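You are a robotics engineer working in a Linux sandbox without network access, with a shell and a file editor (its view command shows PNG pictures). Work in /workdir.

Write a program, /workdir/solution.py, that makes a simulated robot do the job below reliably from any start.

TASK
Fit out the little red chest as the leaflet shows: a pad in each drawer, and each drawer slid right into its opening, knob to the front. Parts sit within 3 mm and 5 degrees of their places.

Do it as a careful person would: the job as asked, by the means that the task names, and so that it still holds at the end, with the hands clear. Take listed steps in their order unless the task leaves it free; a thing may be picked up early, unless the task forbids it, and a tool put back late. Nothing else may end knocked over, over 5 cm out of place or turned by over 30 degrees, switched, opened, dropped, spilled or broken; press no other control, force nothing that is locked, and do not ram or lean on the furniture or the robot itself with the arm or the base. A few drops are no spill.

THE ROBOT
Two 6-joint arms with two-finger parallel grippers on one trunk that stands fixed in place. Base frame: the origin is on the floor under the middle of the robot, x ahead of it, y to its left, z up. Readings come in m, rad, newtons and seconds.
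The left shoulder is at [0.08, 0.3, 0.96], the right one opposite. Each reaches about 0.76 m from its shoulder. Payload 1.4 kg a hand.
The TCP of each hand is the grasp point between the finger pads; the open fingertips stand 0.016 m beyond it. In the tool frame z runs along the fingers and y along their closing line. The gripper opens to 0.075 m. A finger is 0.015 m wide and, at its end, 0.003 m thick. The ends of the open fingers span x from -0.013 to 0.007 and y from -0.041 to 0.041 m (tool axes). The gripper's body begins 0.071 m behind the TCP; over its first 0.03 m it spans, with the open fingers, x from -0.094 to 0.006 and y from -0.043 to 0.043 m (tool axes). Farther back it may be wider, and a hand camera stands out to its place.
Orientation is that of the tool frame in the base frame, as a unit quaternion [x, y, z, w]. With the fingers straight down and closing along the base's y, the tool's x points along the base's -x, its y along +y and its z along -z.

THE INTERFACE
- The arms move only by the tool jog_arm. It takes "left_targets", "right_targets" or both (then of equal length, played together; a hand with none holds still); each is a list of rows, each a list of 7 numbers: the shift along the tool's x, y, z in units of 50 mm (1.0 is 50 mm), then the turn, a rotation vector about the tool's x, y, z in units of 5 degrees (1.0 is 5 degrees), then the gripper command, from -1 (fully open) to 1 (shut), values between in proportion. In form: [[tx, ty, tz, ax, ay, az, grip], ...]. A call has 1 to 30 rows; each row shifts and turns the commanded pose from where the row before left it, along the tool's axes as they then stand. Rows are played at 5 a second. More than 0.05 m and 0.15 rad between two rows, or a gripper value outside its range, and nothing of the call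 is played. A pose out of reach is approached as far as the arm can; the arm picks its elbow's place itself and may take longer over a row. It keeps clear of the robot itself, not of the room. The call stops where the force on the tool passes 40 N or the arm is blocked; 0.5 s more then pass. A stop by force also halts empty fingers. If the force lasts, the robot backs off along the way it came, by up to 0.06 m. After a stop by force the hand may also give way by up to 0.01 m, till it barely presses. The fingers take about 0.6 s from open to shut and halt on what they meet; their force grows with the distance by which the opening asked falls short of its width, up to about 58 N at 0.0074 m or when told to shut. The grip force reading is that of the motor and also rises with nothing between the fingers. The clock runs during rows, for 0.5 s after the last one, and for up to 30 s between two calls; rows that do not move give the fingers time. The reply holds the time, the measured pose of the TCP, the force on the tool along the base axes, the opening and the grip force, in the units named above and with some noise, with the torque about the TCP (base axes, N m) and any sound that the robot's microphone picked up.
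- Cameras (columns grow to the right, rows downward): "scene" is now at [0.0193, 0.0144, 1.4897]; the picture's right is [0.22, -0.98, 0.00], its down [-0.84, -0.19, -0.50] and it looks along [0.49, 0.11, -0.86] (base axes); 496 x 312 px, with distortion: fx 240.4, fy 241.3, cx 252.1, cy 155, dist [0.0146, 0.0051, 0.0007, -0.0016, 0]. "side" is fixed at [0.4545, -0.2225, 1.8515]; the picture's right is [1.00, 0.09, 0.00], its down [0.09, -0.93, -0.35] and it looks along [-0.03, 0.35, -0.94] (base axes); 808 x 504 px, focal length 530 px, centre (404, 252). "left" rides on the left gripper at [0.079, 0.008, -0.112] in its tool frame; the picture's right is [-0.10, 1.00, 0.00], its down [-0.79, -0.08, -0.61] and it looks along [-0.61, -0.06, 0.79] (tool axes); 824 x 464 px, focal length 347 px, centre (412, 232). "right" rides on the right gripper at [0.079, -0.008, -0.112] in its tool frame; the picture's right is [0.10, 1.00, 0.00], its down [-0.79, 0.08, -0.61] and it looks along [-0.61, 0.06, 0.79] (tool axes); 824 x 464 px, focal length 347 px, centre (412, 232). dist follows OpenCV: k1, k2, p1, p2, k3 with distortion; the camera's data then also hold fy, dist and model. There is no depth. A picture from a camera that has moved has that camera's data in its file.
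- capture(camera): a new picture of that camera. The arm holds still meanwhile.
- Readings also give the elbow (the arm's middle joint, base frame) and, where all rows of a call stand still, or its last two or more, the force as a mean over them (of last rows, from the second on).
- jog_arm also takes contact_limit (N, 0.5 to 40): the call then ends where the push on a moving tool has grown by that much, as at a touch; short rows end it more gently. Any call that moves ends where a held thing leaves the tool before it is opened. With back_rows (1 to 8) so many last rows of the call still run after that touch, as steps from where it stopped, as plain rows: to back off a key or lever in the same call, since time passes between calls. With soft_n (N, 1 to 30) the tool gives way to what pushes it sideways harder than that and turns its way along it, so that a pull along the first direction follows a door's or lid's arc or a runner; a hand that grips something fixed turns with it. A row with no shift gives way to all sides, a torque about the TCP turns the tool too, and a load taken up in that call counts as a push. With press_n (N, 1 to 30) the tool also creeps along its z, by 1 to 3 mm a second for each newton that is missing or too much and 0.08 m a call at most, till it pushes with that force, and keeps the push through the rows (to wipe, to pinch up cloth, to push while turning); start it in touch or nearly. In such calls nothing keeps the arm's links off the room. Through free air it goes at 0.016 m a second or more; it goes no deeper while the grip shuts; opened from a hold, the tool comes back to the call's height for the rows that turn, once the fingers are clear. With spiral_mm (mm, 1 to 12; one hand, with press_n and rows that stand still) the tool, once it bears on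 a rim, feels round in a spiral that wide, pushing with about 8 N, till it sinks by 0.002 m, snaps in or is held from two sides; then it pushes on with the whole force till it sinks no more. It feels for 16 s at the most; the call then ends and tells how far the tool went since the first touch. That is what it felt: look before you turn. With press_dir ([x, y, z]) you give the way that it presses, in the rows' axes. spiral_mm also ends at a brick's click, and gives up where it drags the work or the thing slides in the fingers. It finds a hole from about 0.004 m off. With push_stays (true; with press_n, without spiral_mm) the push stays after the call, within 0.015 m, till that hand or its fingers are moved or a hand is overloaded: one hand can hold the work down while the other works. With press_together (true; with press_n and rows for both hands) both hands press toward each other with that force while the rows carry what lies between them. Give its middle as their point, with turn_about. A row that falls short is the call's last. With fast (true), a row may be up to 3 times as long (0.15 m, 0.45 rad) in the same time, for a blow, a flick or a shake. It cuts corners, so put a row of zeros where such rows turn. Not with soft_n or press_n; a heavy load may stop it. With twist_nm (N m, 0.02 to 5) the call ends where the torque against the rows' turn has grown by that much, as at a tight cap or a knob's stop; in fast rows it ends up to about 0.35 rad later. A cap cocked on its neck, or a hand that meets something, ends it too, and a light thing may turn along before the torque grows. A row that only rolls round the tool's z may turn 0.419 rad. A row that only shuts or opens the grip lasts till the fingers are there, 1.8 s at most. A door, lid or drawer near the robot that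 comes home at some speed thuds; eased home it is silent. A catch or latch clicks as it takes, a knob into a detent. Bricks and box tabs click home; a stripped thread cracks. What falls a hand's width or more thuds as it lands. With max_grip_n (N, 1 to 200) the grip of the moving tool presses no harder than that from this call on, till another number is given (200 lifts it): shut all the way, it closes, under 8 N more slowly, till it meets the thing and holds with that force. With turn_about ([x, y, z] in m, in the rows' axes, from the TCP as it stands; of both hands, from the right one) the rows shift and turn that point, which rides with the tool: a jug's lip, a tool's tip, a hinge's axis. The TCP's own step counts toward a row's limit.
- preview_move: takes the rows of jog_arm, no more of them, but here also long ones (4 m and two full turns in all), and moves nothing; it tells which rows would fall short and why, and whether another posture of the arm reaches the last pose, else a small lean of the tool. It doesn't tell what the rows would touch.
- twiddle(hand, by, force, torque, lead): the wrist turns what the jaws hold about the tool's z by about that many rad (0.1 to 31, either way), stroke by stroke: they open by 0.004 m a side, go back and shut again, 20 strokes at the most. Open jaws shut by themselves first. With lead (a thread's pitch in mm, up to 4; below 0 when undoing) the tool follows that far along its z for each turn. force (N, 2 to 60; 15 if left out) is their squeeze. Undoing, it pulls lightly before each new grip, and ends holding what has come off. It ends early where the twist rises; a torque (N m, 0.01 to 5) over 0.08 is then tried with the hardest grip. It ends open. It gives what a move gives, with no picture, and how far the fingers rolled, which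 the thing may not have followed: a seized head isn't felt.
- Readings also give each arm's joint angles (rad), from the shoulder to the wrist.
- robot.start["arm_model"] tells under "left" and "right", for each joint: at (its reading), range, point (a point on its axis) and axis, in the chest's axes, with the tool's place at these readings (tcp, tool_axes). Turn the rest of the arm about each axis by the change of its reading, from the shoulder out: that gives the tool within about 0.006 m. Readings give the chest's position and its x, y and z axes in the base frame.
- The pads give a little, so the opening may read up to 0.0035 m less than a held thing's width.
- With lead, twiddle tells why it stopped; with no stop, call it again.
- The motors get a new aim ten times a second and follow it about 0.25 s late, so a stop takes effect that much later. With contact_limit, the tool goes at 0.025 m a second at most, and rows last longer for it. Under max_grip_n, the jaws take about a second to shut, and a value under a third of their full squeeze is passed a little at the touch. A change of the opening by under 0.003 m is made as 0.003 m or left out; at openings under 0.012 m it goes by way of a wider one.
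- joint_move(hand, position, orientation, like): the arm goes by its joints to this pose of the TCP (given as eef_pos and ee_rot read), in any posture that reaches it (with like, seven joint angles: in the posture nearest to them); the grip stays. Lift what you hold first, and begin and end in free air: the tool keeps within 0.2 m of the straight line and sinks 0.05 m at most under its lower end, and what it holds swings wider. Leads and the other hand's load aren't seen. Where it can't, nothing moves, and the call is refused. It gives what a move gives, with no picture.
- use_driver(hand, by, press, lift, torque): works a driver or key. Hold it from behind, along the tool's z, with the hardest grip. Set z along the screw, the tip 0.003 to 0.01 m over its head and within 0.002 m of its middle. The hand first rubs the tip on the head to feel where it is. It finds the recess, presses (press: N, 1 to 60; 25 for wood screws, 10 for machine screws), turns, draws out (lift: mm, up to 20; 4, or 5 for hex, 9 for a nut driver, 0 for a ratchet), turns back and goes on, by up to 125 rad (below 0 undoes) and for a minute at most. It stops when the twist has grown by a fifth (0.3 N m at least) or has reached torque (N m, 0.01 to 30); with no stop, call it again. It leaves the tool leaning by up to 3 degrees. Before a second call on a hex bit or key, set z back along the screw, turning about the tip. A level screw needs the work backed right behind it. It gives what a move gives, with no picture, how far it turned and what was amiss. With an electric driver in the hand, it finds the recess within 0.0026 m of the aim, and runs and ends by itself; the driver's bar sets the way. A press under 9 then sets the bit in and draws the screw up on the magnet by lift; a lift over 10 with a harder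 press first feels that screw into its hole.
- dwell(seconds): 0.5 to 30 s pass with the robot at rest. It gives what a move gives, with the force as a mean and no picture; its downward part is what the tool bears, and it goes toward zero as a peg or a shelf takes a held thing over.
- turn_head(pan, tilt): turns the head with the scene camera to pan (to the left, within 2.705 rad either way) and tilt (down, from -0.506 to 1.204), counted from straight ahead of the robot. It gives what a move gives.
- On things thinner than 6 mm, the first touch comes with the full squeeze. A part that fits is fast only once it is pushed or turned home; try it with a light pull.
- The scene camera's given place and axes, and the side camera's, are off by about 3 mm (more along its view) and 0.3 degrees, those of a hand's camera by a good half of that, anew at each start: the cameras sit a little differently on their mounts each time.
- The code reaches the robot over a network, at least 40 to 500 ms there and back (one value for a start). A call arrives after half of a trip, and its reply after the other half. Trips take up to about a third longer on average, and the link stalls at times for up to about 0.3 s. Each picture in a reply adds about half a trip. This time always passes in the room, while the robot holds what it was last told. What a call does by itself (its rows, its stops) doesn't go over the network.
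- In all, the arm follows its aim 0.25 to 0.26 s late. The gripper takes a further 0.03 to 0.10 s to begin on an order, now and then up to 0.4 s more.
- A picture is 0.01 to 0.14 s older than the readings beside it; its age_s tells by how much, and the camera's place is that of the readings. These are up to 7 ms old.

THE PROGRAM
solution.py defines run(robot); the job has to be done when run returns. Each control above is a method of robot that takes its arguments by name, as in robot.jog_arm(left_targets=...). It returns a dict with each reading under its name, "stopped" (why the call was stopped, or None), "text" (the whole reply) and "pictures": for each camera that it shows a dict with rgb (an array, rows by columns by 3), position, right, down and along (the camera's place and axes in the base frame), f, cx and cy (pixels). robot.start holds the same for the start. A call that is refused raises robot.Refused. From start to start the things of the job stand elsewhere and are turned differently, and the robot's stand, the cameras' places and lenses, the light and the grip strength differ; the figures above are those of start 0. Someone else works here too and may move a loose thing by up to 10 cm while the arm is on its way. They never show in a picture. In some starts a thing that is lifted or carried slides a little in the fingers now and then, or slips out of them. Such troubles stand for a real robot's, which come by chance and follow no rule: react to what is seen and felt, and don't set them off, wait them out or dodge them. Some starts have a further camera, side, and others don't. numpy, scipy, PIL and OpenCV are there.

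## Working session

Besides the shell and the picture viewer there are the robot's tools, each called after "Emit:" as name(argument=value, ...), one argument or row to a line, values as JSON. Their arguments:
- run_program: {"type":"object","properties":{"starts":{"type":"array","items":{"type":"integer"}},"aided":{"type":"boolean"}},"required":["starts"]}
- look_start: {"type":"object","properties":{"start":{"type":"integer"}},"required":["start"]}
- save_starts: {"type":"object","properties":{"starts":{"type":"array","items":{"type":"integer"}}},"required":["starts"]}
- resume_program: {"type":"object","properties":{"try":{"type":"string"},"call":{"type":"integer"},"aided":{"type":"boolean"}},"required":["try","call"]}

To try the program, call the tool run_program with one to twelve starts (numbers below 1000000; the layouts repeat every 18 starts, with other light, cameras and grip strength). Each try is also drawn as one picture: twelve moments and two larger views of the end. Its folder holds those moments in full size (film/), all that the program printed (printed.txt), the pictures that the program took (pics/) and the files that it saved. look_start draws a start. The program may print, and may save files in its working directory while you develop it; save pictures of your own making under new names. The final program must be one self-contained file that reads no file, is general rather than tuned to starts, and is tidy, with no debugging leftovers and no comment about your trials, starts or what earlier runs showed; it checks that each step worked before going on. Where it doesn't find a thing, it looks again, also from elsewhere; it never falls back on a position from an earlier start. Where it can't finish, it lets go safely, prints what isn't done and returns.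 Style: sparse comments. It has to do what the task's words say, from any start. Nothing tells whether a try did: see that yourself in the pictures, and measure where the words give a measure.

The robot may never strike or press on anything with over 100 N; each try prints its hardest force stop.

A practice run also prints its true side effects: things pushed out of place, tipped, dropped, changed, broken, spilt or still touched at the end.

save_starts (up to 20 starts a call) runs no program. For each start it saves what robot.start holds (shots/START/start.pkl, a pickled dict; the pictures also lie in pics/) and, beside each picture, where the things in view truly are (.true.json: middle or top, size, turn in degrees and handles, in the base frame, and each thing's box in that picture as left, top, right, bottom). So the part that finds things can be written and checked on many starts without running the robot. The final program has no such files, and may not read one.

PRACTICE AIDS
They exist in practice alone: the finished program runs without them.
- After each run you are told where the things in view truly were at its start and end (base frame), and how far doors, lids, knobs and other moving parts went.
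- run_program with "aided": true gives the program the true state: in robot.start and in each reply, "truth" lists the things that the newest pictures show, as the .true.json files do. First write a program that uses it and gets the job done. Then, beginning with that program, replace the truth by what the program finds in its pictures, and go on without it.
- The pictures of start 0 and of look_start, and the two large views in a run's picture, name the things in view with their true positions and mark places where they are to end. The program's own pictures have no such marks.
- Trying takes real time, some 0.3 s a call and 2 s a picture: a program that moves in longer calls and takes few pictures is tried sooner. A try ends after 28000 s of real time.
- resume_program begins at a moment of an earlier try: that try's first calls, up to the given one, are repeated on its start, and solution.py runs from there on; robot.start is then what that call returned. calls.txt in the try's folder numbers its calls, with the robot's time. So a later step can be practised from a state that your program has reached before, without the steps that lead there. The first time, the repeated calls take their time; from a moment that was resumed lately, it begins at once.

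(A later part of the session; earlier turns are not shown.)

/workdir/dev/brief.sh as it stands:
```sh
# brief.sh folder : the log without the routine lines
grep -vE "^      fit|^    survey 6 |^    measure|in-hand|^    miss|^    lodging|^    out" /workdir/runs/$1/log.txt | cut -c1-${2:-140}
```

View /workdir/dev/a.png

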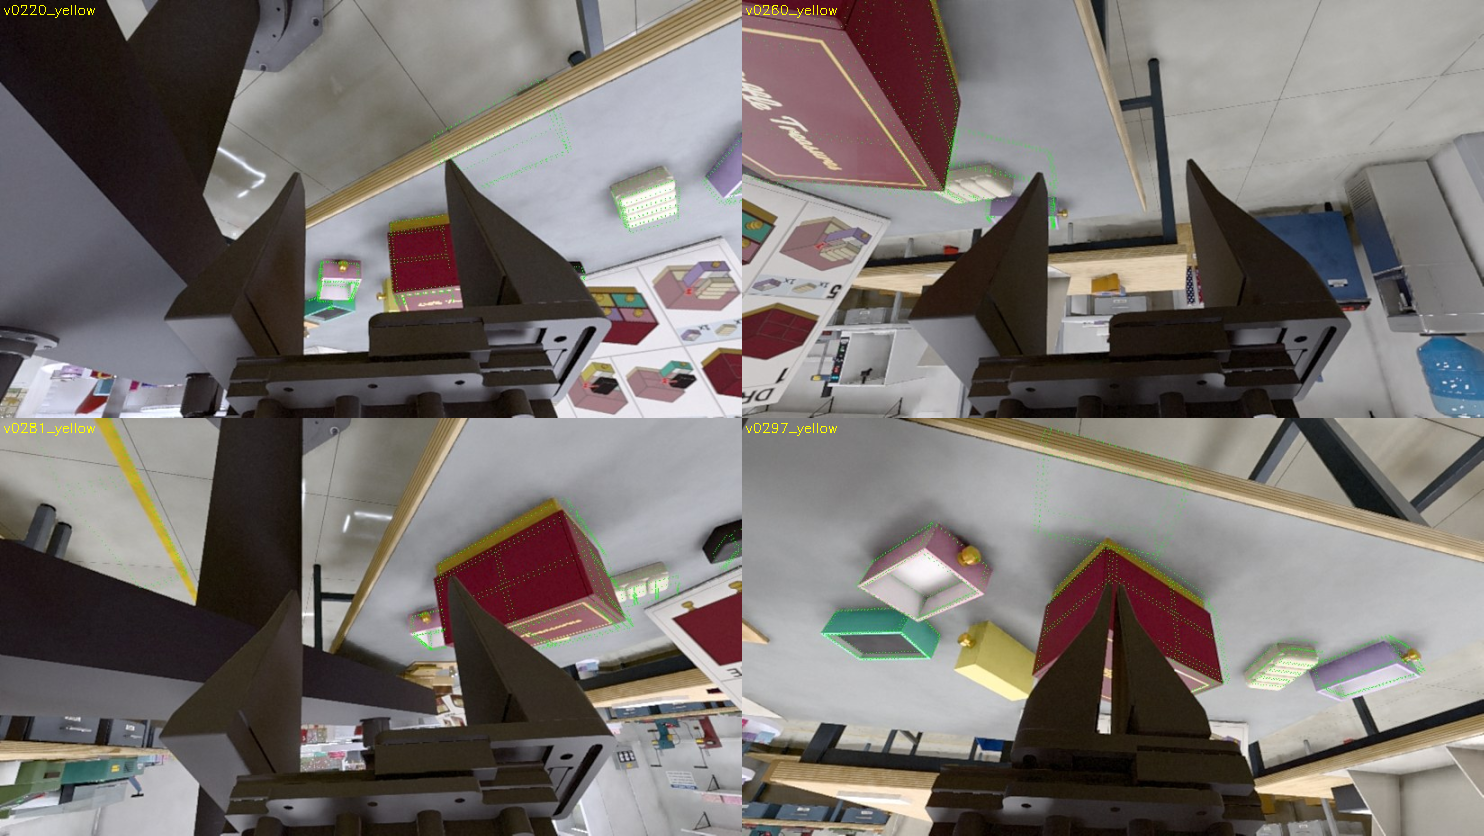

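```bash
cd /workdir; cat src/c_view.py
```

```text
# ---------------------------------------------------------------- pictures

# One finger, with y counted outward from its inner face, and the gripper's body (tool frame).
FINGER = np.array([[3, 0, 16], [-9, 0, 16], [3, 2, 16], [-9, 2, 16], [-23, 0, 1], [-54, 0, -43],
                   [-60, 0, -67], [3, 25, -50], [3, 26, -67], [4, 0, -67], [-50, 25, -60]]) / 1000
BODY = grid((-0.094, 0.004), (-0.045, 0.045), (-0.0605, -0.1))
BEAM = grid((-0.05, 0.157), (-0.412, 0.412), (0.8, 0.89))


class View:
    """A picture with its colours taken relative to the table's grey."""

    def __init__(self, picture, camera, solids, spot, grey=np.full(3, 140.0)):
        self.move(camera)
        self.f = np.array([picture["f"], picture.get("fy", picture["f"])])
        self.centre = np.array([picture["cx"], picture["cy"]]) - 0.5
        rgb = np.asarray(picture["rgb"])[..., :3].astype(np.float32)
        if picture.get("dist") is not None:
            K = np.array([[self.f[0], 0, self.centre[0]], [0, self.f[1], self.centre[1]], [0, 0, 1]])
            rgb = cv2.undistort(rgb, K, np.asarray(picture["dist"], float))
        self.size = rgb.shape[:2]
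        self.open = self.beside(solids, 2)
        self.grey = self.table_grey(rgb, spot, np.log(grey * np.sqrt(140 / grey.mean())))
        self.rgb = rgb / self.grey
        # Overexposure clips red first, which would turn cream greenish.
        red, green, blue = np.moveaxis(self.rgb, 2, 0)
        red += ramp(rgb[..., 0], 246, 252) * np.maximum(green + 0.4 * (green - blue) - red, 0)
        self.maps = {}

    def move(self, camera):
        self.T, self.origin = camera, camera[:3, 3]

    def beside(self, solids, margin=0):
        """Mask of the pixels that none of these convex solids covers."""
        hidden = np.zeros(self.size, np.uint8)
        for points in solids:
            outline = np.round(np.clip(self.project(points), -9999, 9999)).astype(np.int32)
            cv2.fillConvexPoly(hidden, cv2.convexHull(outline), 1)
        return 1 - cv2.dilate(hidden, np.ones((2 * margin + 1,) * 2, np.uint8)).astype(np.float32)

    def project(self, points):
        local = (points - self.origin) @ self.T[:3, :3]
        return local[..., :2] / np.maximum(local[..., 2:], 0.005) * self.f + self.centre

    def rays(self, pixels):
        xy = (pixels - self.centre) / self.f
        return np.concatenate([xy, np.ones_like(xy[..., :1])], -1) @ self.T[:3, :3].T

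    @staticmethod
    def sample(image, pixels):
        count = pixels.size // 2
        rows = np.zeros((count // 1000 + 1, 1000, 2), np.float32)
        rows.reshape(-1, 2)[:count] = np.clip(pixels.reshape(-1, 2), -9, 9999)
        values = cv2.remap(image, rows, None, cv2.INTER_LINEAR)
        return values.reshape((-1,) + image.shape[2:])[:count].reshape(pixels.shape[:-1] + image.shape[2:])

    def table_grey(self, rgb, spot, usual):
        steps = np.linspace(-0.16, 0.16, 40)
        pixels = self.project(grid(steps + spot[0], steps + spot[1], [TABLE]))
        logs = np.log(self.sample(rgb, pixels)[self.sample(self.open, pixels) > 0.99] + 1)
        middle = usual
        for width in (0.13, 0.1, 0.08, 0.08):
            off = logs - middle
            light = off.sum(1) / 3
            weight = np.exp(-(light / 0.35) ** 2 - ((off - light[:, None]) ** 2).sum(1) / width ** 2)
            middle = (weight @ logs + 15 * usual) / (weight.sum() + 15)
        return np.exp(middle).astype(np.float32)

    def likeness(self, colour):
        if colour not in self.maps:
            self.maps[colour] = likeness(cv2.GaussianBlur(self.rgb, (0, 0), 0.6), colour)
        return self.maps[colour]


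def ramp(value, zero, one):
    return np.clip((value - zero) / (one - zero), 0, 1)


def likeness(rgb, colour):
    """How much each pixel looks like that colour, from 0 to 1."""
    light = rgb.mean(-1)
    tint = (rgb - light[..., None]) / (light[..., None] + 0.15)
    strength = np.linalg.norm(tint, axis=-1)
    if colour == "table":
        return ramp(light, 0.35, 0.55) * ramp(light, 1.45, 1.2) * ramp(strength, 0.075, 0.04)
    if colour == "black":
        return ramp(light, 0.62, 0.42) * ramp(strength, 0.25, 0.12)
    if colour == "lining":
        return ramp(light, 1.0, 1.3) * ramp(strength, 0.16, 0.07)
    hue = np.mean(COLOURS[colour], 0).astype(np.float32)
    hue -= hue.mean()
    along = tint @ (hue / np.linalg.norm(hue))
    pure = along - 1.3 * np.sqrt(np.maximum(strength ** 2 - along ** 2, 0))
    if colour == "cream":
        return ramp(pure, 0.02, 0.07) * ramp(along, 0.36, 0.26) * ramp(light, 0.5, 1.0)
    full = {"red": 0.3, "gold": 0.4, "yellow": 0.19, "purple": 0.08}.get(colour, 0.14)
    return ramp(pure, 0.15 * full, full)


def tones(rgb):
    light = rgb.mean(-1, keepdims=True) + 0.15
    return np.log(light[..., 0]), (rgb + 0.15 - light) / light


def edge_matches(view, items, reach):
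    """Samples of the first item's edges, with the shifts (px) at which the picture shows such an edge."""
    shape, T = SHAPES[items[0][0]], items[0][1]
    points = apply(T, shape.edge)
    pixels = view.project(points)
    along = view.project(points + 0.001 * shape.edge_along @ T[:3, :3].T) - pixels
    along /= np.linalg.norm(along, axis=1, keepdims=True) + 1e-9
    normal = along[:, ::-1] * (1, -1)
    beside = pixels[:, None] + np.array([[-1.5], [-0.3], [0.3], [1.5]]) * normal[:, None]
    drawn = cast(view.origin, view.rays(beside).reshape(-1, 3), items)[1].reshape(-1, 4, 3)
    keep = (view.sample(view.open, beside).min(1) > 0.99) & (abs(drawn[:, 1] - drawn[:, 2]).max(1) > 0.06)
    keep &= (abs(drawn[:, 0] - drawn[:, 3]).max(1) > 0.06)
    keep &= cast(view.origin, points - view.origin, items)[0] > 0.998
    points, pixels, normal, along, drawn = (a[keep] for a in (points, pixels, normal, along, drawn))

    steps = np.arange(-reach - 2.25, reach + 2.5, 0.5)
    line = pixels[:, None] + steps[:, None] * normal[:, None]
    shown = sum(view.sample(view.rgb, line + t * along[:, None]) for t in (-2, -1, 0, 1, 2)) / 5
    slope = np.linalg.norm(shown[:, 3:] + shown[:, 2:-1] - shown[:, 1:-2] - shown[:, :-3], axis=2)
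    before, peak, after = slope[:, 1:-3], slope[:, 2:-2], slope[:, 3:-1]
    light, tint = tones(shown)
    wanted_light, wanted_tint = tones(drawn[:, [0, 3]])
    slack = 0.025 + 0.38 * np.linalg.norm(wanted_tint, axis=2).max(1, keepdims=True) + 0.06 * np.exp(-light)
    misfit = 0.0
    for i, part in enumerate((slice(0, -7), slice(7, None))):
        misfit += ((tint[:, part] - wanted_tint[:, i, None]) ** 2).sum(2) / slack[:, part] ** 2
        misfit += (light[:, part] - wanted_light[:, i, None]) ** 2 / 1.45 ** 2
    tone, wanted = (np.dstack([a, 10 * b]) for a, b in ((light, tint), (wanted_light, wanted_tint)))
    wanted = np.diff(wanted, axis=1)
    size = np.linalg.norm(wanted, axis=2) + 1e-9
    step = np.maximum(((tone[:, 7:] - tone[:, :-7]) * wanted).sum(2) / size, 1e-9)
    sharpness = peak / np.exp(light[:, 3:-4]) + 1e-9
    strength = 1 / (1 + misfit ** 2) / (1 + ((0.18 + 0.12 * size) / step) ** 2) / (1 + (0.135 / sharpness) ** 2)
    strength *= (peak > before) & (peak >= after) & (view.sample(view.open, line)[:, 3:-4] > 0.99)
    shifts = steps[3:-4] + 0.25 + 0.25 * (after - before) / np.maximum(2 * peak - before - after, 1e-9)
    best = np.argsort(-strength, axis=1)[:, :2 + reach // 5]
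    return points, normal, np.take_along_axis(shifts, best, 1), np.take_along_axis(strength, best, 1)


ROUGH = (0.008, 0.008, 0.006, 0.04, 0.04, 0.08)
NEAR = (0.003, 0.003, 0.003, 0.025, 0.025, 0.03)
LEVEL = (0.006, 0.006, 0.001, 0.005, 0.005, 0.08)
TILTED = (0.008, 0.008, 0.008, 0.15, 0.15, 0.1)
GRIPPED = (0.0008, 0.001, 0.001, 0.02, 0.008, 0.008)
SLIPPED = (0.0015, 0.006, 0.006, 0.12, 0.015, 0.015)
DRAWN = (0.0008, 0.008, 0.0008, 0.008, 0.003, 0.008)
GUESSES = np.random.default_rng(0).normal(size=(2500, 6)) * np.linspace(0, 1.2, 2500)[:, None]
SCANS = np.vstack([np.kron(np.linspace(-2.7, 2.7, 37)[:, None], np.eye(6)), 0.4 * GUESSES[::5]])


def fit(view, thing, start, others, spread):
    """Pose at which the thing's edges lie on the picture's, the share of them that do, and its scatter.

    spread tells how far off the start may be, along and about the thing's own axes.
    """
    T, middle = start, shift(z=SHAPES[thing.kind].height / 2)
    stiffness = np.diag(1 / np.square(spread))
    scale = view.f[0] / np.linalg.norm(start[:3, 3] - view.origin)
    wide = int(np.clip(2.5 * scale * max(spread[:3]), 6, 45))
    for reach, guesses, widths in ((wide, GUESSES, (3, 2.2, 1.6, 1.2)), (wide, SCANS, (2.5, 1.8, 1.2)),
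                                   (8, 0.3 * GUESSES[::5], (2, 1.4, 1.0)), (3, GUESSES[:1], (1.0, 0.7, 0.6))):
        points, normal, shifts, strength = edge_matches(view, thing.items(T) + others, reach)
        if len(points) < 15:
            return T, 0.0, np.array(spread)
        frame = T @ middle
        axes, pixels = frame[:3, :3].T, view.project(points)
        moves = list(axes) + [np.cross(a, points - frame[:3, 3]) for a in axes]
        J = np.stack([((view.project(points + 1e-4 * m) - pixels) * normal).sum(1) for m in moves], 1) / 1e-4
        drift = to_vector(inv(start @ middle) @ frame)

        def votes(changes, width, part=slice(None)):
            misses = (shifts[part] - (changes @ J[part].T)[..., None]).astype(np.float32) / width
            return strength[part] * np.exp(-0.5 * np.minimum(misses ** 2, 50))

        changes = guesses * spread
        changes = changes[np.argsort(-votes(changes, 3.5, slice(0, None, 3)).max(2).sum(1))[:16]]
        for width in np.repeat(widths, 2):
            vote = votes(changes, width)
            total = vote.sum(2)
            target = (vote * shifts).sum(2) / (total + 1e-9)
            weight = total / (total + 0.3) / (0.8 + width) ** 2
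            certainty = (J.T * weight[:, None]) @ J + stiffness
            changes = np.linalg.solve(certainty, ((weight * target) @ J - stiffness @ drift)[..., None])[..., 0]
        best = np.argmax(vote.max(2).sum(1) - 0.5 * (((changes + drift) / spread) ** 2).sum(1))
        T = frame @ from_vector(changes[best]) @ inv(middle)
    support = np.mean(total[best] / (total[best] + 0.1))
    return T, support, np.sqrt(np.diag(np.linalg.inv(certainty[best])))


def refit(view, thing, start, others, narrow, wide):
    """A fit close to the start, unless one farther off is clearly better."""
    close = fit(view, thing, start, others, narrow)
    far = fit(view, thing, close[0], others, wide)
    return far if far[1] > max(close[1] + 0.07, 0.4) else close


# ---------------------------------------------------------------- searching a picture

LEAFLET_LEAN = 0.44
LEAFLET_SIZE = (0.42, 0.293)


def box_probes(half, low, high):
    """Points on a box's sides, and just outside its outline, each with the way it must face."""
    sides, outside = [], []
    for axis, s in itertools.product((0, 1), (-1, 1)):
        normal = s * np.eye(3)[axis]
        for t in np.linspace(-0.8, 0.8, 5):
            foot = normal * half[axis] + t * half[1 - axis] * np.eye(3)[1 - axis]
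            sides += [np.r_[foot + UP * (low + (high - low) * h), normal] for h in (0.25, 0.75)]
            outside += [np.r_[foot + 0.006 * normal, normal],
                        np.r_[foot + 0.006 * normal + UP * high, -normal]]
    return np.array(sides), np.array(outside)


def upward(points):
    return np.hstack([points, np.tile(UP, (len(points), 1))])


def probes(kind):
    """Groups of (colour, weight, points) that tell whether a thing stands at a place."""
    if kind == "leaflet":
        def board(u, v):
            return upward(apply(rx(np.pi / 2 - LEAFLET_LEAN), grid(u, v, [0.0])))
        red = np.vstack([board(np.linspace(0.09, 0.17, 4), np.linspace(0.04, 0.085, 3)),
                         board(np.linspace(-0.185, -0.135, 3), np.linspace(0.155, 0.195, 3))])
        white = np.vstack([board(np.linspace(-0.2, 0.2, 12), [0.008]), board([-0.11, 0.06, 0.2], [0.04, 0.08]),
                           board(np.linspace(0.08, 0.2, 4), [0.27])])
        return [("red", 0.5, red), ("red", -0.5, white), ("lining", 0.5, white),
                ("lining", -0.5, upward(grid(np.linspace(-0.2, 0.2, 12), [-0.012], [0.0])))]
    shape = SHAPES[kind]
    (w, d), h = shape.half, shape.height
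    sides, outside = box_probes(shape.half, 0.016 * (kind == "chest"), h)
    top = upward(grid(np.linspace(-w, w, 4) * 0.8, np.linspace(-d, d, 6) * 0.85, [h]))
    if kind in DRAWERS:
        rim = upward(np.vstack([grid((0.0015 - w, w - 0.0015), np.linspace(-d, d, 8) * 0.9, [h]),
                                grid(np.linspace(-w, w, 5) * 0.9, (0.0015 - d, d - 0.0015), [h])]))
        inner = top * (0.7, 0.8, 1, 1, 1, 1)
        return [(kind, 1.0, np.vstack([rim, sides])), (kind, -0.6, inner), (kind, -0.5, outside),
                ("table", 0.15, outside), ("lining", 0.2, inner)]
    colour = "red" if kind == "chest" else kind
    return [(colour, 0.75, np.vstack([top, sides])), (colour, -0.6, outside), ("table", 0.35, outside)]


PROBES = {kind: probes(kind) for kind in ("chest", "leaflet", *DRAWERS, *PADS)}


def rate(view, kind, places, visible, perch=pose()):
    """How well the picture shows the thing at each place (x, y, yaw), lifted and tilted by perch."""
    c, s = np.cos(places[:, 2:]), np.sin(places[:, 2:])
    total = np.zeros(len(places))
    for colour, weight, probe in PROBES[kind]:
        (x, y, z), (nx, ny, nz) = apply(perch, probe[:, :3]).T, perch[:3, :3] @ probe[:, 3:].T
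        points = np.stack([c * x - s * y + places[:, :1], s * x + c * y + places[:, 1:2], z + TABLE + 0 * c], -1)
        sight = view.origin - points
        facing = (c * nx - s * ny) * sight[..., 0] + (s * nx + c * ny) * sight[..., 1] + nz * sight[..., 2]
        facing = np.clip(3 * facing / np.linalg.norm(sight, axis=-1), 0, 1)
        pixels = view.project(points)
        seen = facing * view.sample(visible, pixels)
        count = np.maximum(seen.sum(1), (0.55 if weight > 0 else 0.2) * facing.sum(1) + 1e-6)
        total += weight * (seen * view.sample(view.likeness(colour), pixels)).sum(1) / count
    return total


def search(view, kind, spots, visible, count, perch=pose()):
    """The best places for the thing among the spots (x, y), as (score, pose), best first."""
    shown = view.likeness(PROBES[kind][0][0]) * visible
    if kind == "leaflet":
        yaws = np.arange(0, 2 * np.pi, 0.15)
    else:
        top = grid(*[np.linspace(-0.6, 0.6, 7) * SHAPES[kind].half.max()] * 2, [SHAPES[kind].height + perch[2, 3]])
        around = np.c_[spots, np.full(len(spots), TABLE)][:, None] + top
        spots = spots[view.sample(shown, view.project(around)).mean(1) > (0.04 if kind in DRAWERS else 0.2)]
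        yaws = np.arange(0, np.pi, np.pi / 10)
    if not len(spots):
        return []
    places = np.array([(x, y, yaw) for x, y in spots for yaw in yaws])
    scores = np.concatenate([rate(view, kind, part, visible, perch)
                             for part in np.array_split(places, len(places) // 2000 + 1)])
    found = []
    steps = grid(*[(-1, 0, 1)] * 3) * (1, 1, 4 if kind == "leaflet" else 20)
    while len(found) < count and scores.max() > 0.25:
        best = places[scores.argmax()]
        scores[(np.linalg.norm(places[:, :2] - best[:2], axis=1) < 0.03)
               & (abs(np.sin(places[:, 2] - best[2])) < 0.7)] = 0
        for size in (0.005, 0.005, 0.003, 0.002, 0.001):
            rated = rate(view, kind, best + size * steps, visible, perch)
            best = best + size * steps[rated.argmax()]
        found.append((rated.max(), on_table(*best) @ perch))
    return sorted(found, key=lambda f: -f[0])


def knob_lead(view, drawer, others):
    """How much more the picture speaks for the knob at the drawer's front than at its back."""
    def evidence(T):
        points = apply(T, grid((-0.003, 0, 0.003), (-0.0585, -0.0555), (0.0195,)))
        pixels = view.project(points)
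        seen = cast(view.origin, points - view.origin, drawer.items(T) + others)[0] > 0.97
        return np.mean(seen * view.sample(view.open, pixels) * (view.sample(view.likeness("gold"), pixels) - 0.2))

    return evidence(drawer.T) - evidence(turned(drawer.T))


def lodgings():
    """Poses of a pad in a drawer's frame: seated, then caught on the rim at an end or a side."""
    found = [shift(z=0.003)]
    for quarter in range(4):
        wall, half = ((0.042, 0.0415), (0.025, 0.0245))[quarter % 2]
        tilt, over = grid(np.linspace(0, 0.8, 9), np.linspace(0.002, half, 6)).T
        over, tilt = (a[(2 * half - over) * np.sin(tilt) < 0.03] for a in (over, tilt))
        turn = rz(quarter * np.pi / 2)
        found += list(turn @ shift(0, wall, 0.03) @ rx(tilt) @ shift(y=over - half) @ inv(turn))
    return np.array(found)


LODGINGS = lodgings()
SEATED = LODGINGS[0]


def lodging(view, drawer, kind):
    """How a pad of that kind lies in the drawer, by its outline in the picture; None if there is none."""
    spots = grid(np.arange(-0.06, 0.06, 0.002), np.arange(-0.09, 0.09, 0.002), [0.03])
    rays = apply(drawer.T, spots) - view.origin
    pixels = view.project(rays + view.origin)
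    seen = view.sample(view.open, pixels)
    walls = cast(view.origin, rays, [(drawer.kind, drawer.T)])[0]
    covered = [(abs(spots[:, :2]) < (0.0245, 0.0415)).all(1)]
    covered += [cast(view.origin, rays, [(kind, T)])[0] < walls for T in drawer.T @ LODGINGS[1:]]
    scores = np.array(covered) @ (seen * (view.sample(view.likeness(kind), pixels) - 0.45)) / (covered[0] @ seen + 1)
    note('    lodging %.2f' % scores[0], scores[1:].argmax() + 1, '%.2f' % scores[1:].max(), 'seen %.2f' % (covered[0] @ seen / covered[0].sum()))
    scores[0] += 0.06
    return LODGINGS[scores.argmax()] if scores.max() > 0.0 else None


def locate(view, thing, spots, visible, others, spread):
    """The thing's pose, if the picture shows it at one of the spots."""
    best, found = 0.85, None
    for score, start in search(view, thing.kind, spots, visible, 5):
        T, support, _ = fit(view, thing, start if thing.last is None else facing(start, thing.last), others, spread)
        if score + support > best and support > 0.3 * (thing.kind == "cream"):
            best, found = score + support, T
    return found


def locate_fallen(view, thing, visible, others):
    """The pose of a part round its last place, where it may lie on another thing or lean against it."""
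    (w, d), spots = SHAPES[thing.kind].half, thing.last[:2, 3] + grid(*[np.linspace(-0.096, 0.096, 17)] * 2)
    perches = [shift(z=height) for height in (0, 0.027, 0.091)]
    perches += [shift(z=d * np.sin(abs(tilt))) @ rx(tilt) for tilt in (-0.75, -0.5, -0.25, 0.25, 0.5, 0.75)]
    perches += [shift(z=w * np.sin(abs(tilt))) @ ry(tilt) for tilt in (-1.1, -0.7, 0.7, 1.1)]
    starts = [T for perch in perches for _, T in search(view, thing.kind, spots, visible, 1, perch)]
    fits = [fit(view, thing, facing(T, thing.last), others, TILTED if askew(T) else ROUGH) for T in starts]
    T, support, _ = max(fits, key=lambda f: f[1] - 0.06 * askew(f[0]), default=(None, 0, None))
    return T if support > 0.45 else None
```

```bash
cd /workdir/dev; ls -t *.py *.sh | head -40; cat lib.py; ls ../shots | head -50 | tr '\n' ' '
```

```text
harness.py
t_held2.py
t_held3.py
t_x.py
t_held.py
t_lodge.py
t_c2.py
t_cream.py
t_plan.py
x_self.py
t_push.py
x_pull.py
t_head.py
ev.sh
t_show.py
t_eval.py
t_tune2.py
t_tune.py
t_feat.py
setstat.py
mkset.py
t_e.py
brief.sh
t_grey2.py
t_grey.py
ed.py
lib.py
t_sq.py
plans.sh
t_dbg2.py
t_dbg.py
sheet2.py
layouts.py
t1.py
t_kal.py
t_scene.py
t_fric.py
t_cal2.py
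t_cal.py
t_fit.py
import glob,pickle,os,sys,time
_src=''.join(open(f).read() for f in sorted(glob.glob('/workdir/src/[a-z]_*.py')))
_fn=f'/tmp/_all{os.getuid()}.py'
try:
    if not os.path.exists(_fn) or open(_fn).read()!=_src: open(_fn,'w').write(_src)
except OSError: pass
exec(compile(_src,_fn,'exec'))
np.set_printoptions(precision=2,suppress=True,linewidth=180)
cam_pose=camera_pose
def tcp(r,h): return pose(Rotation.from_quat(r[h+'_ee_rot']).as_matrix(),r[h+'_eef_pos'])
def own(T,opening):
    return [apply(T,BODY)]+[apply(T,(FINGER+(0,opening/2,0))*(1,s,1)) for s in (1,-1)]
def truth_pose(t):
    T=on_table(*t['centre'][:2],np.radians(t['yaw']))
    return T@shift(y=0.0075) if t['name']=='card drawer' else T@shift(y=-0.0965) if t['name']=='leaflet' else T
def vec(T):
    v=to_vector(T); return ' '.join('%.1f'%x for x in v[:3]*1000)+' / '+' '.join('%.1f'%x for x in np.degrees(v[3:]))
def draw(view,items,k=1,gamma=0.7):
    im=(np.clip(view.rgb*0.5,0,1)**gamma*255).astype(np.uint8)[...,::-1].copy()
    im=cv2.resize(im,None,fx=k,fy=k,interpolation=cv2.INTER_CUBIC)
    for kind,T in items:
        P=apply(T,SHAPES[kind].edge); P=P[cast(view.origin,P-view.origin,items)[0]>0.998]; U=view.project(P); U=U[view.sample(view.open,U)>.5]
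        for u in U: cv2.circle(im,tuple(np.round((u+.5)*k-.5).astype(int).clip(-9999,9999).tolist()),1 if k>2 else 0,(0,255,0),-1)
    return im
def note(*a): pass
def load_fit(path):
    """view and record of a fit saved by the harness"""
    d=pickle.load(open(path,'rb')); folder=os.path.dirname(path); n=int(os.path.basename(path)[1:5])
    import json
    f=min(glob.glob(f'{folder}/pics/*_{d["arm"]}.json'),key=lambda j:(abs(np.array(json.load(open(j))['position'])-d['pic']['position']).sum().round(4),abs(int(os.path.basename(j).split('_')[0])-n*1.1)))[:-4]+'png'
    pic=dict(d['pic'],rgb=cv2.imread(f)[...,::-1]); T=d['T']@inv(d['mount'])
    view=View(pic,d['T'],own(T,d['opening']),T[:2,3]); d['tool']=T
    return view,d
0 1 10 11 12 13 14 15 16 17 2 3 4 5 6 7 8 9 
```

```bash
cd /workdir/dev; cat t_plan.py plans.sh; bash brief.sh 025_start112 150 | head -70
```

```text
# offline test of the planner: true layouts, actions succeed as planned (pushes with noise)
from lib import *
import lib
K=pickle.load(open('kinds.pkl','rb'))
class Rob:
    def __init__(s,n):
        s.start=pickle.load(open(f'../shots/{n}/start.pkl','rb')); s.pic=pickle.load(open(glob.glob(f'../runs/00[67]_start{n}/shot01.pkl')[0],'rb'))['pic']
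    def turn_head(s,**k): pass
    def capture(s,camera): return {'pictures':{'scene':s.pic}}
def xy(T): return '(%d,%d,%d)'%(T[0,3]*100,T[1,3]*100,np.degrees(yaw_of(T)))
class Dry(Fitter):
    def say(s,t): s.acts.append(t); s.frames.append([(t.kind,t.T.copy()) for t in s.world.things()])
    def pick(s,arm,thing,grasp): arm.load,arm.held=thing,inv(grasp); thing.lose()
    def put(s,arm,place): t=arm.load; t.T=place; arm.load=None; s.say(f'{arm.name[0]}:{t.kind}>{xy(place)}')
    def drag(s,arm,t,hand,o,sh,place): t.T=place@rz(s.rng.normal()*0.1); s.say(f'{arm.name[0]}:{"TUG" if o>SHUT else "DRAG"} {t.kind}>{xy(place)}')
    def push(s,arm,stroke,hand,count):
        c=s.world.chest; c.T=c.T@pushed(PUSH_TWISTS[stroke]*(1+s.rng.normal(size=3)*0.15),float(count)); s.say(f'{arm.name[0]}:PUSH{stroke}{"H" if HOOKED[hand] else ""}x{count}>{xy(c.T)}')
    def fill(s,arm,d,f): d.inside=[(arm.load.kind,SEATED)]; s.world.parts.remove(arm.load); arm.load=None; s.say(arm.name[0]+':fill')
    def slide(s,arm,cell,sl): arm.load=None; s.world.set_in(cell,0.038); s.say(arm.name[0]+':slide')
    def poke(s,arm,cell,style): s.world.set_in(cell,0.0)
def dry(n,seed=0,jolt=False):
    f=Dry(Rob(n)); f.acts=[]; f.frames=[]; f.rng=np.random.default_rng(seed); w=f.world; f.survey(); f.front_known=True
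    for t in w.things():
        k,G=min([x for x in K[n] if x[0]==t.kind],key=lambda x:gap(x[1],t.T)[0]); t.T=facing(t.T,G)
    if jolt:
        for _ in range(200):
            t=w.chest if f.rng.random()<0.5 else w.parts[f.rng.integers(8)]; a=f.rng.uniform(0,6.28); T=shift(0.085*np.cos(a),0.085*np.sin(a))@t.T
            b=placed(T,outline(t.kind))
            if w.clearance(b,t)>0.012 and w.footing(t.kind,T[None])[0]>0.005: t.T=T; f.acts.append(f'[{t.kind} jolted {xy(T)}]'); break
    t0=time.time(); ok=False; err=0
    for i in range(45):
        try:
            if not f.advance(): ok=True; break
        except Trouble as e:
            f.acts.append(f'!{e}'); err+=1
            if err>2: break
    print(n,'OK' if ok else 'FAIL','%.0fs'%(time.time()-t0),len(f.acts),' '.join(f.acts),flush=True)
    return f
if __name__=='__main__':
    a=sys.argv[1:]; seed=0
    if a and a[0].startswith('s'): seed=int(a.pop(0)[1:])
    for n in map(int,a) if a else range(18): dry(n,seed*100+n,seed>0)
export OMP_NUM_THREADS=1
(for s in "$@"; do python t_plan.py s$s 0 1 2 3 4 5 6 7 8; done > /tmp/p0.txt 2>&1 & for s in "$@"; do python t_plan.py s$s 9 10 11 12 13 14 15 16 17; done > /tmp/p1.txt 2>&1; wait)
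cat /tmp/p0.txt /tmp/p1.txt > /tmp/plans.txt; grep -c OK /tmp/plans.txt; grep -v ' OK' /tmp/plans.txt; awk '{printf "%s:%s ",$1,$4}' /tmp/plans.txt
cwd /workdir/runs/025_start112 [[0.456, 0.033, 0.785]]
   6 find_front 
    contrast 0.07902682 24 20
  12 drag right teal (200,-161,-144)>(274,-172,-144)  lean 0.5
    survey 31 teal (274,-172,-144) > (264,-170,23) | drawer(263,-169,24 z15)
  31 pick right black (375,-305,43) g7
  41 fill right teal (264,-170,23)
  58 drag left black (652,55,23)>(624,66,23) pinch lean 0.7
    survey 79 black (624,66,23) > (624,65,29) | brooch(620,65,-149 z11)
  79 drag left cream (731,183,64)>(694,150,64) pinch lean 0.7
    survey 102 cream (694,150,64) > (698,141,58) | ring(691,142,-121 z11)
 102 pick left yellow (523,160,-142) g0
 112 put left (281,-297,-168)
    survey 127 yellow (280,-298,-168) > (277,-293,-170) | drawer(278,-293,-168 z15)
 127 push right (460,33,65) stroke 1 x1 hand 1 > (479,63,49)
 138 drag left black (624,65,29)>(638,43,39)  lean 0.5
 156 push left (481,64,49) stroke 7 x2 hand 33 > (423,26,17)
 172 pick right teal (262,-162,24) g0
 182 slide right cell 0 side 0 (423,26,17)
   !! slide out of the right arm's reach
 187 set_down 
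 190 put right (524,-117,-60)
end calls 238 clock 467.6 real 448
```

```bash
cd /workdir/dev; cat t_c2.py; cat t_cream.py | head -40; cat ../src/d_arm.py; sed -n '/ 172 pick/,$p' ../runs/025_start112/log.txt | cut -c1-160; head -c 600 ../runs/025_start112/printed.txt
```

```text
from lib import *
def tint(c):
    l=c.mean(-1,keepdims=True); t=(c-l)/(l+0.15)
    return np.r_[l, t@np.array([1,0,-1])/2**.5, t@np.array([-1,2,-1])/6**.5]
for f in ['f0402_pink','f0411_pink','f0459_pink']:
    v,d=load_fit('/workdir/runs/024_start7/'+f+'.pkl'); T=d['result'][0]; print(f,'grey',v.grey)
    for name,P in dict(pad=grid(np.linspace(-.015,.015,5),np.linspace(-.035,.035,12),[0.028]),left=grid([-.06,-.05],np.linspace(-.035,.035,12),[0.]),right=grid([.06,.05],np.linspace(-.035,.035,12),[0.]),far=grid([.0,.01],np.linspace(.08,.12,12),[0.])).items():
        U=v.project(apply(T,P)); c=np.median(v.sample(v.rgb,U),0); print('  ',name,c*v.grey,np.round(tint(c),3).tolist())
from lib import *
import collections
def tint(c):
    l=c.mean(-1,keepdims=True); t=(c-l)/(l+0.15)
    return np.r_[l, t@np.array([1,0,-1])/2**.5, t@np.array([-1,2,-1])/6**.5]
for run in sorted(glob.glob('/workdir/runs/02[24]_*')):
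    rows=collections.defaultdict(list)
    for f in sorted(glob.glob(run+'/f*_cream.pkl')+glob.glob(run+'/f*_pink.pkl')+glob.glob(run+'/f*_purple.pkl')):
        d=pickle.load(open(f,'rb'))
        if d['spread']!=ROUGH or d['result'][1]<0.5: continue
        key=(d['arm'],'pad' if d['kind']=='cream' else 'in' if d['inside'] else 'empty')
        if len(rows[key])>=3: continue
        v,d=load_fit(f); T=d['result'][0]
        P=apply(T,grid(np.linspace(-.015,.015,5),np.linspace(-.035,.035,12),[0.02 if key[1]=='pad' else 0.028]))
        U=v.project(P); c=v.sample(v.rgb,U)[v.sample(v.open,U)>.99]
        if len(c)>20: rows[key].append(tint(np.median(c,0)))
    print(run[-12:],' | '.join('%s %s %s'%(k[0][0],k[1],' '.join('%.2f'%x for x in np.mean(r,0))) for k,r in sorted(rows.items(),key=lambda x:x[0][::-1]) if r))


# ---------------------------------------------------------------- arms

UPPER, FORE, FORE_BEND, WRIST, HAND, HAND_OFFSET = 0.264, 0.2522, 0.2403, 0.074, 0.1662, 0.0446
LOW = np.array([-2.58, -1.536, 0.36, -1.536, 0.035, -2.059])
HIGH = np.array([2.58, 2.059, 3.054, 1.536, 3.107, 2.059])
PARK = np.array([-1.15, -0.1, 1.85, 1.3, np.pi / 2, 0.0])
WIDEST, GRIP_N = 0.075, 10
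FAST, STEADY, SLOW, CREEP = 0.03, 0.018, 0.008, 0.002


class Trouble(Exception):
    """A step went otherwise than planned; the table has to be looked at anew."""


def tool(yaw, lean, side=0.0):
    """Fingers down with the camera looking along yaw; lean points them that way, side to its left."""
    return rz(yaw) @ rx(side) @ ry(np.pi - lean)


def camera_pose(picture):
    u, _, v = np.linalg.svd(np.c_[picture["right"], picture["down"], picture["along"]])
    return pose(u @ v, picture["position"])


def finger_balls():
    balls = []
    for z in (15, 8, 1, -8, -18, -28, -39, -50):
        far = np.interp(z, (-67, -43, 1, 16), (-60, -54, -23, -9))
        thick = np.interp(z, (-50, -5, 16), (25, 9, 2))
        balls += [(2, 1, z, 1), (2, thick - 1, z, 1), (far + 1, 1, z, 1), (far / 2, 0.8 * thick - 1, z, 1)]
    return np.array(balls) / 1000


FINGER_BALLS = finger_balls()
HAND_BALLS = np.vstack([grid((-82, -57, -32, -7), (-31, 0, 31), (-78,), (13,)),
                        grid((-44.6,), (0,), (-120, -166), (38,)), grid((30, 55), (0,), (-124,), (14,)),
                        [(80, 0, -114, 22), (90, 0, -128, 22)]]) / 1000


def hand_balls(opening):
    finger = FINGER_BALLS + (0, opening / 2, 0, 0)
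    return np.vstack([finger, finger * (1, -1, 1, 1), HAND_BALLS])


def placed(T, balls):
    points = apply(T.astype(np.float32), balls[:, :3].astype(np.float32))
    return np.concatenate([points, np.broadcast_to(balls[:, 3:], points.shape[:-1] + (1,))], -1, dtype=np.float32)


class Arm:
    """An arm in the head camera's map. Its joint offsets are learnt from what its camera sees."""

    def __init__(self, robot, name):
        self.robot, self.name, self.side = robot, name, SIDE[name]
        self.base = np.array([0.06, 0.3 * self.side, 0.96])
        self.offset = np.zeros(9)
        self.doubt = np.diag(np.square([0.01, 0.018, 0.025, 0.045, 0.035, 0.055, 0.005, 0.005, 0.002]))
        self.read(robot.start)
        self.aim, self.heading, self.trim = self.q.copy(), np.zeros(6), np.zeros((2, 6))
        self.span, self.load, self.held, self.snags, self.lags = WIDEST, None, None, [], 0
        self.lens, self.grey = robot.start["pictures"][name], np.full(3, 140.0)
        self.mount = inv(self.pose) @ camera_pose(self.lens)

    def read(self, reply):
        self.q = np.delete(reply[self.name + "_joint angles"], 2)
        self.opening = reply[self.name + "_opening"]

    def chain(self, q, offset):
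        """Poses of the elbow, the wrist and the tool."""
        a, b, c, d, e, f = np.moveaxis(q + offset[:6], -1, 0)
        elbow = shift(*(self.base + offset[6:])) @ rz(-self.side * a) @ shift(0.02) @ ry(b) @ shift(z=UPPER) @ ry(c)
        wrist = elbow @ ry(-FORE_BEND) @ shift(z=FORE) @ ry(FORE_BEND + d)
        hand = wrist @ shift(z=WRIST) @ rx(self.side * (np.pi / 2 - e)) @ rz(-self.side * f)
        return elbow, wrist, hand @ shift(HAND_OFFSET, 0, HAND)

    def forward(self, q):
        return self.chain(q, self.offset)[2]

    @property
    def pose(self):
        return self.forward(self.q)

    def joints(self, T):
        """Joint readings for tool poses, and the slack left to the limits (below 0: out of reach)."""
        x, y, z = np.moveaxis((T @ (-HAND_OFFSET, 0, -HAND, 1))[..., :3] - self.base - self.offset[6:], -1, 0)
        yaw = np.arctan2(y, x)
        A = rz(-yaw) @ T
        pitch = np.arctan2(A[..., 0, 2], A[..., 2, 2]) % (2 * np.pi)
        side = -np.arcsin(np.clip(A[..., 1, 2], -1, 1))
        roll = np.arctan2(A[..., 1, 0], A[..., 1, 1])
        r, z = np.hypot(x, y) - 0.02 - WRIST * np.sin(pitch), z - WRIST * np.cos(pitch)
        bend = np.arccos(np.clip((r * r + z * z - UPPER ** 2 - FORE ** 2) / (2 * UPPER * FORE), -1, 1))
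        lift = np.arctan2(r, z) - np.arctan2(FORE * np.sin(bend), UPPER + FORE * np.cos(bend))
        q = np.stack([-self.side * yaw, lift, bend + FORE_BEND, pitch - lift - bend - FORE_BEND,
                      np.pi / 2 - self.side * side, -self.side * roll], -1) - self.offset[:6]
        return q, np.minimum((q - LOW) * (1, 1, 0.25, 1, 1, 1), HIGH - q).min(-1) - 0.02

    def nearest(self, T):
        return np.clip(self.joints(T)[0], LOW + (0.04, 0.04, 0.2, 0.04, 0.04, 0.04), HIGH - 0.04)

    def carried(self, T):
        """The load as items, with the tool at T."""
        return self.load.squeezed(self.opening).items(T @ self.held) if self.load else []

    def solids(self):
        """Convex solids that cover the arm, as another camera sees it."""
        elbow, wrist, _ = (T[:3, 3] for T in self.chain(self.q, self.offset))
        cube, balls = grid(*[(-1, 1)] * 3), placed(self.pose, hand_balls(self.opening))
        links = [np.vstack([a + 0.06 * cube, b + 0.06 * cube]) for a, b in ((self.base, elbow), (elbow, wrist))]
        links.append((balls[:, None, :3] + (balls[:, None, 3:] + 0.008) * cube).reshape(-1, 3))
        return links + [corners(*item, 0.008) for item in self.carried(self.pose)]

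    def balls(self, q, opening):
        """Balls (x, y, z, radius) that fill the hand and the forearm."""
        elbow, wrist, hand = self.chain(q, self.offset)
        forearm = grid([0], [0], (0.13, 0.19, FORE), [0.036])
        return np.concatenate([placed(hand, hand_balls(opening)), placed(elbow @ ry(-FORE_BEND), forearm)], -2)

    def friction(self, q, heading):
        """How far the command has to lead each joint to move it that way."""
        reach = UPPER * np.sin(q[1]) + FORE * np.sin(q[1] + q[2] - FORE_BEND)
        band = np.array([0.0035, 0.002 + 0.024 * max(reach, 0.2), 0.0065, 0.004, 0.0045, 0.004])
        return heading * band + np.where(heading > 0, *self.trim)

    def play(self, aims, moving=True):
        """Send the arm after these joint aims, one a row."""
        way, angle = gap(self.forward(self.aim), self.forward(aims[0]))
        aims = np.vstack([np.linspace(self.aim, aims[0], int(max(way / 0.04, angle / 0.13)) + 2)[1:], aims[1:]])
        poses = self.chain(np.vstack([self.aim, aims]), np.zeros(9))[2]
        rows = to_vector(inv(poses[:-1]) @ poses[1:]) / np.repeat((0.05, np.radians(5)), 3)
        rows = np.c_[rows, np.full(len(rows), 1 - 2 * self.span / WIDEST)]
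        for first in range(0, len(rows), 30):
            reply = self.robot.jog_arm(**{self.name + "_targets": rows[first:first + 30].tolist()},
                                       max_grip_n=GRIP_N)
            self.read(reply)
            self.aim = aims[first:first + 30][-1]
            if moving:
                self.lags = (self.lags + 1) * (gap(self.forward(self.aim), self.pose)[0] > 0.035)
            halted = reply["stopped"] or " short" in reply["text"]
            if halted or moving and self.lags > 1:
                self.aim = self.q.copy()
            if moving and (halted or self.lags):
                self.snags.append(self.pose)
                raise Trouble(f"the {self.name} arm was stopped: {reply['stopped'] or 'it fell short'}")

    def follow(self, corners, pace, free=True):
        """Move the joints through these corners, the tool going pace metres a row."""
        aims, aim, last = [], self.aim, self.q
        asked = np.zeros(6, bool)
        for corner in corners:
            samples = self.forward(np.linspace(last, corner, 9))
            way, angle = gap(samples[:-1], samples[1:])
            count = int(max(8 * way.max() / pace, 8 * angle.max() / min(0.1, 8 * pace),
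                            abs(corner - last).max() / min(0.08, 8 * pace))) + 1
            moving = abs(corner - last) > 0.0008
            self.heading = np.where(moving, np.sign(corner - last), self.heading)
            asked |= moving
            for q in np.linspace(last, corner, count + 1)[1:]:
                aim = np.where(asked, q + self.friction(q, self.heading), aim)
                aims.append(aim)
            last = corner
        self.play(np.array(aims + aims[-1:] * (pace > SLOW)))
        if free:
            J = to_vector(inv(self.pose) @ self.forward(self.q + 1e-4 * np.eye(6))) * np.repeat((1e4, 1e3), 3)
            miss = self.aim - self.q - self.friction(last, self.heading)
            miss = np.linalg.solve(J @ J.T + 0.1 ** 2 * np.eye(6), J @ J.T @ miss).clip(-0.008, 0.008) * asked
            self.trim = np.clip(self.trim + 0.55 * miss * [self.heading > 0, self.heading < 0], -0.02, 0.02)

    def line(self, poses, pace, free=True):
        """Move the tool straight from pose to pose."""
        path, last = [], self.pose
        for T in poses:
            way, angle = gap(last, T)
            step = to_vector(inv(last) @ T)
            count = int(max(way / max(2 * pace, 0.01), angle / 0.1)) + 1
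            path += [last @ from_vector(step * (i + 1) / count) for i in range(count)]
            last = T
        q, slack = self.joints(np.array(path))
        if slack.min() < -0.015:
            raise Trouble(f"out of the {self.name} arm's reach")
        self.follow(q, pace, free)

    def settle(self, T, within=0.001):
        for _ in range(4):
            way, angle = gap(self.pose, T)
            if way < within and angle < 8 * within:
                break
            self.line([T], SLOW)
            if gap(self.pose, T)[0] > 0.013:
                raise Trouble(f"the {self.name} hand has met something")

    def grip(self, span):
        self.span = span
        for _ in range(6):
            before = self.opening
            self.play(np.tile(self.aim, (2, 1)), moving=False)
            if abs(self.opening - span) < 0.001 or abs(self.opening - before) < 0.0005:
                break

    def empty(self):
        """Shut the fingers to feel whether the load has slipped out."""
        self.grip(0.0)
        if self.opening < SHUT:
            self.load.last, self.load = flat(self.pose @ self.held), None
        return self.load is None

    def park(self):
        """End a move to the parking place by its joints, which also sets the command anew."""
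        T = self.chain(PARK, np.zeros(9))[2]
        turn = Rotation.from_matrix(T[:3, :3]).as_quat().tolist()
        self.read(self.robot.joint_move(hand=self.name, position=T[:3, 3].tolist(), orientation=turn,
                                        like=np.insert(PARK, 2, 0.0).tolist()))
        self.aim = PARK.copy()

    def view(self, picture, T, opening):
        fingers = [(FINGER + (0, opening / 2, 0)) * (1, s, 1) for s in (1, -1)]
        return View(picture, T @ self.mount, [apply(T, solid) for solid in [BODY] + fingers], T[:2, 3], self.grey)

    def look(self):
        for _ in range(3):
            picture = self.robot.capture(camera=self.name)["pictures"][self.name]
            if gap(camera_pose(picture), self.chain(self.q, np.zeros(9))[2] @ self.mount)[0] < 0.0015:
                break
            self.read(self.robot.dwell(seconds=0.5))
        view = self.view(picture, self.pose, self.opening)
        self.grey = view.grey
        return view

    @functools.lru_cache(maxsize=None)
    def window(self, opening):
        """A view in the tool's frame, and how far each pixel is clear of the fingers and the border."""
        view = self.view(self.lens, pose(), opening)
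        inner = cv2.distanceTransform(np.pad(view.open, 1).astype(np.uint8), cv2.DIST_L2, 3)[1:-1, 1:-1]
        return view, np.minimum(inner / 45, 1)

    def learn(self, seen, mapped, scatter):
        """Correct the joint offsets by a thing that stands on the table; returns its pose after that."""
        def place(offset):
            T = self.chain(self.q, offset)[2] @ relative
            return np.r_[T[:3, 3] - mapped[:3, 3], rotvec(T @ inv(mapped))]

        relative = inv(self.pose) @ seen
        miss = place(self.offset)
        H = np.stack([place(self.offset + 1e-4 * step) - miss for step in np.eye(9)], 1) / 1e-4
        noise = np.hypot((0.003, 0.003, 0.001, 0.006, 0.006, 0.03), 1.5 * scatter)
        self.doubt += np.diag([0.002 ** 2] * 6 + [0.0005 ** 2] * 3)
        for shifted in ([0, 1, 5], [2, 3, 4]):
            if miss @ np.linalg.solve(H @ self.doubt @ H.T + np.diag(noise ** 2), miss) > 5.5 ** 2:
                noise[shifted] = 1.0
        gain = self.doubt @ H.T @ np.linalg.inv(H @ self.doubt @ H.T + np.diag(noise ** 2))
        self.offset, self.doubt = self.offset - gain @ miss, self.doubt - gain @ H @ self.doubt
        return self.pose @ relative
 172 pick right teal (262,-162,24) g0
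    measure 176 teal [0.85 0.85 0.27] (262,-162,24) > (260,-162,24) | drawer(260,-162,25 z15) brooch(259,-162,25 z14)
    lodging 0.35 106 0.36 seen 1.00
      fit 182 teal 0.04 moved -0.6 0.1 -0.3 / 0.1 0.0 -0.1
      fit 182 teal 0.78 moved -1.4 -6.8 -18.3 / -11.3 0.5 0.8
 182 slide right cell 0 side 0 (423,26,17)
    measure 185 chest [0.79 0.79 0.19] (423,26,17) > (422,23,20) | chest(418,23,20 z45)
      fit 185 teal 0.77 moved -0.0 -0.1 -0.0 / 0.0 0.1 0.0
      fit 185 teal 0.77 moved -0.0 -0.0 -0.0 / -0.0 0.1 0.0
      in-hand error [-1.4  1.7  0. ] tilt est 6 true 6
   !! slide out of the right arm's reach
 187 set_down 
 190 put right (524,-117,-60)
      fit 192 teal 0.83 moved 0.4 -0.1 -2.0 / -2.7 -0.2 -0.5
      fit 192 teal 0.83 moved 0.0 0.3 -0.1 / -0.0 -0.0 -0.1
end calls 238 clock 467.6 real 448
Looking again: out of the right arm's reach
Looking again: no way to handle the yellow part
Looking again: no way to handle the yellow part
Looking again: no way to handle the yellow part
Looking again: no way to handle the yellow part
Looking again: no way to handle the yellow part
Looking again: no way to handle the yellow part
Looking again: no way to handle the yellow part
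Looking again: no way to handle the yellow part
Looking again: no way to handle the yellow part
Looking again: no way to handle the yellow part
Looking again: no way to handle the yellow part
Looking again: no way to han
```

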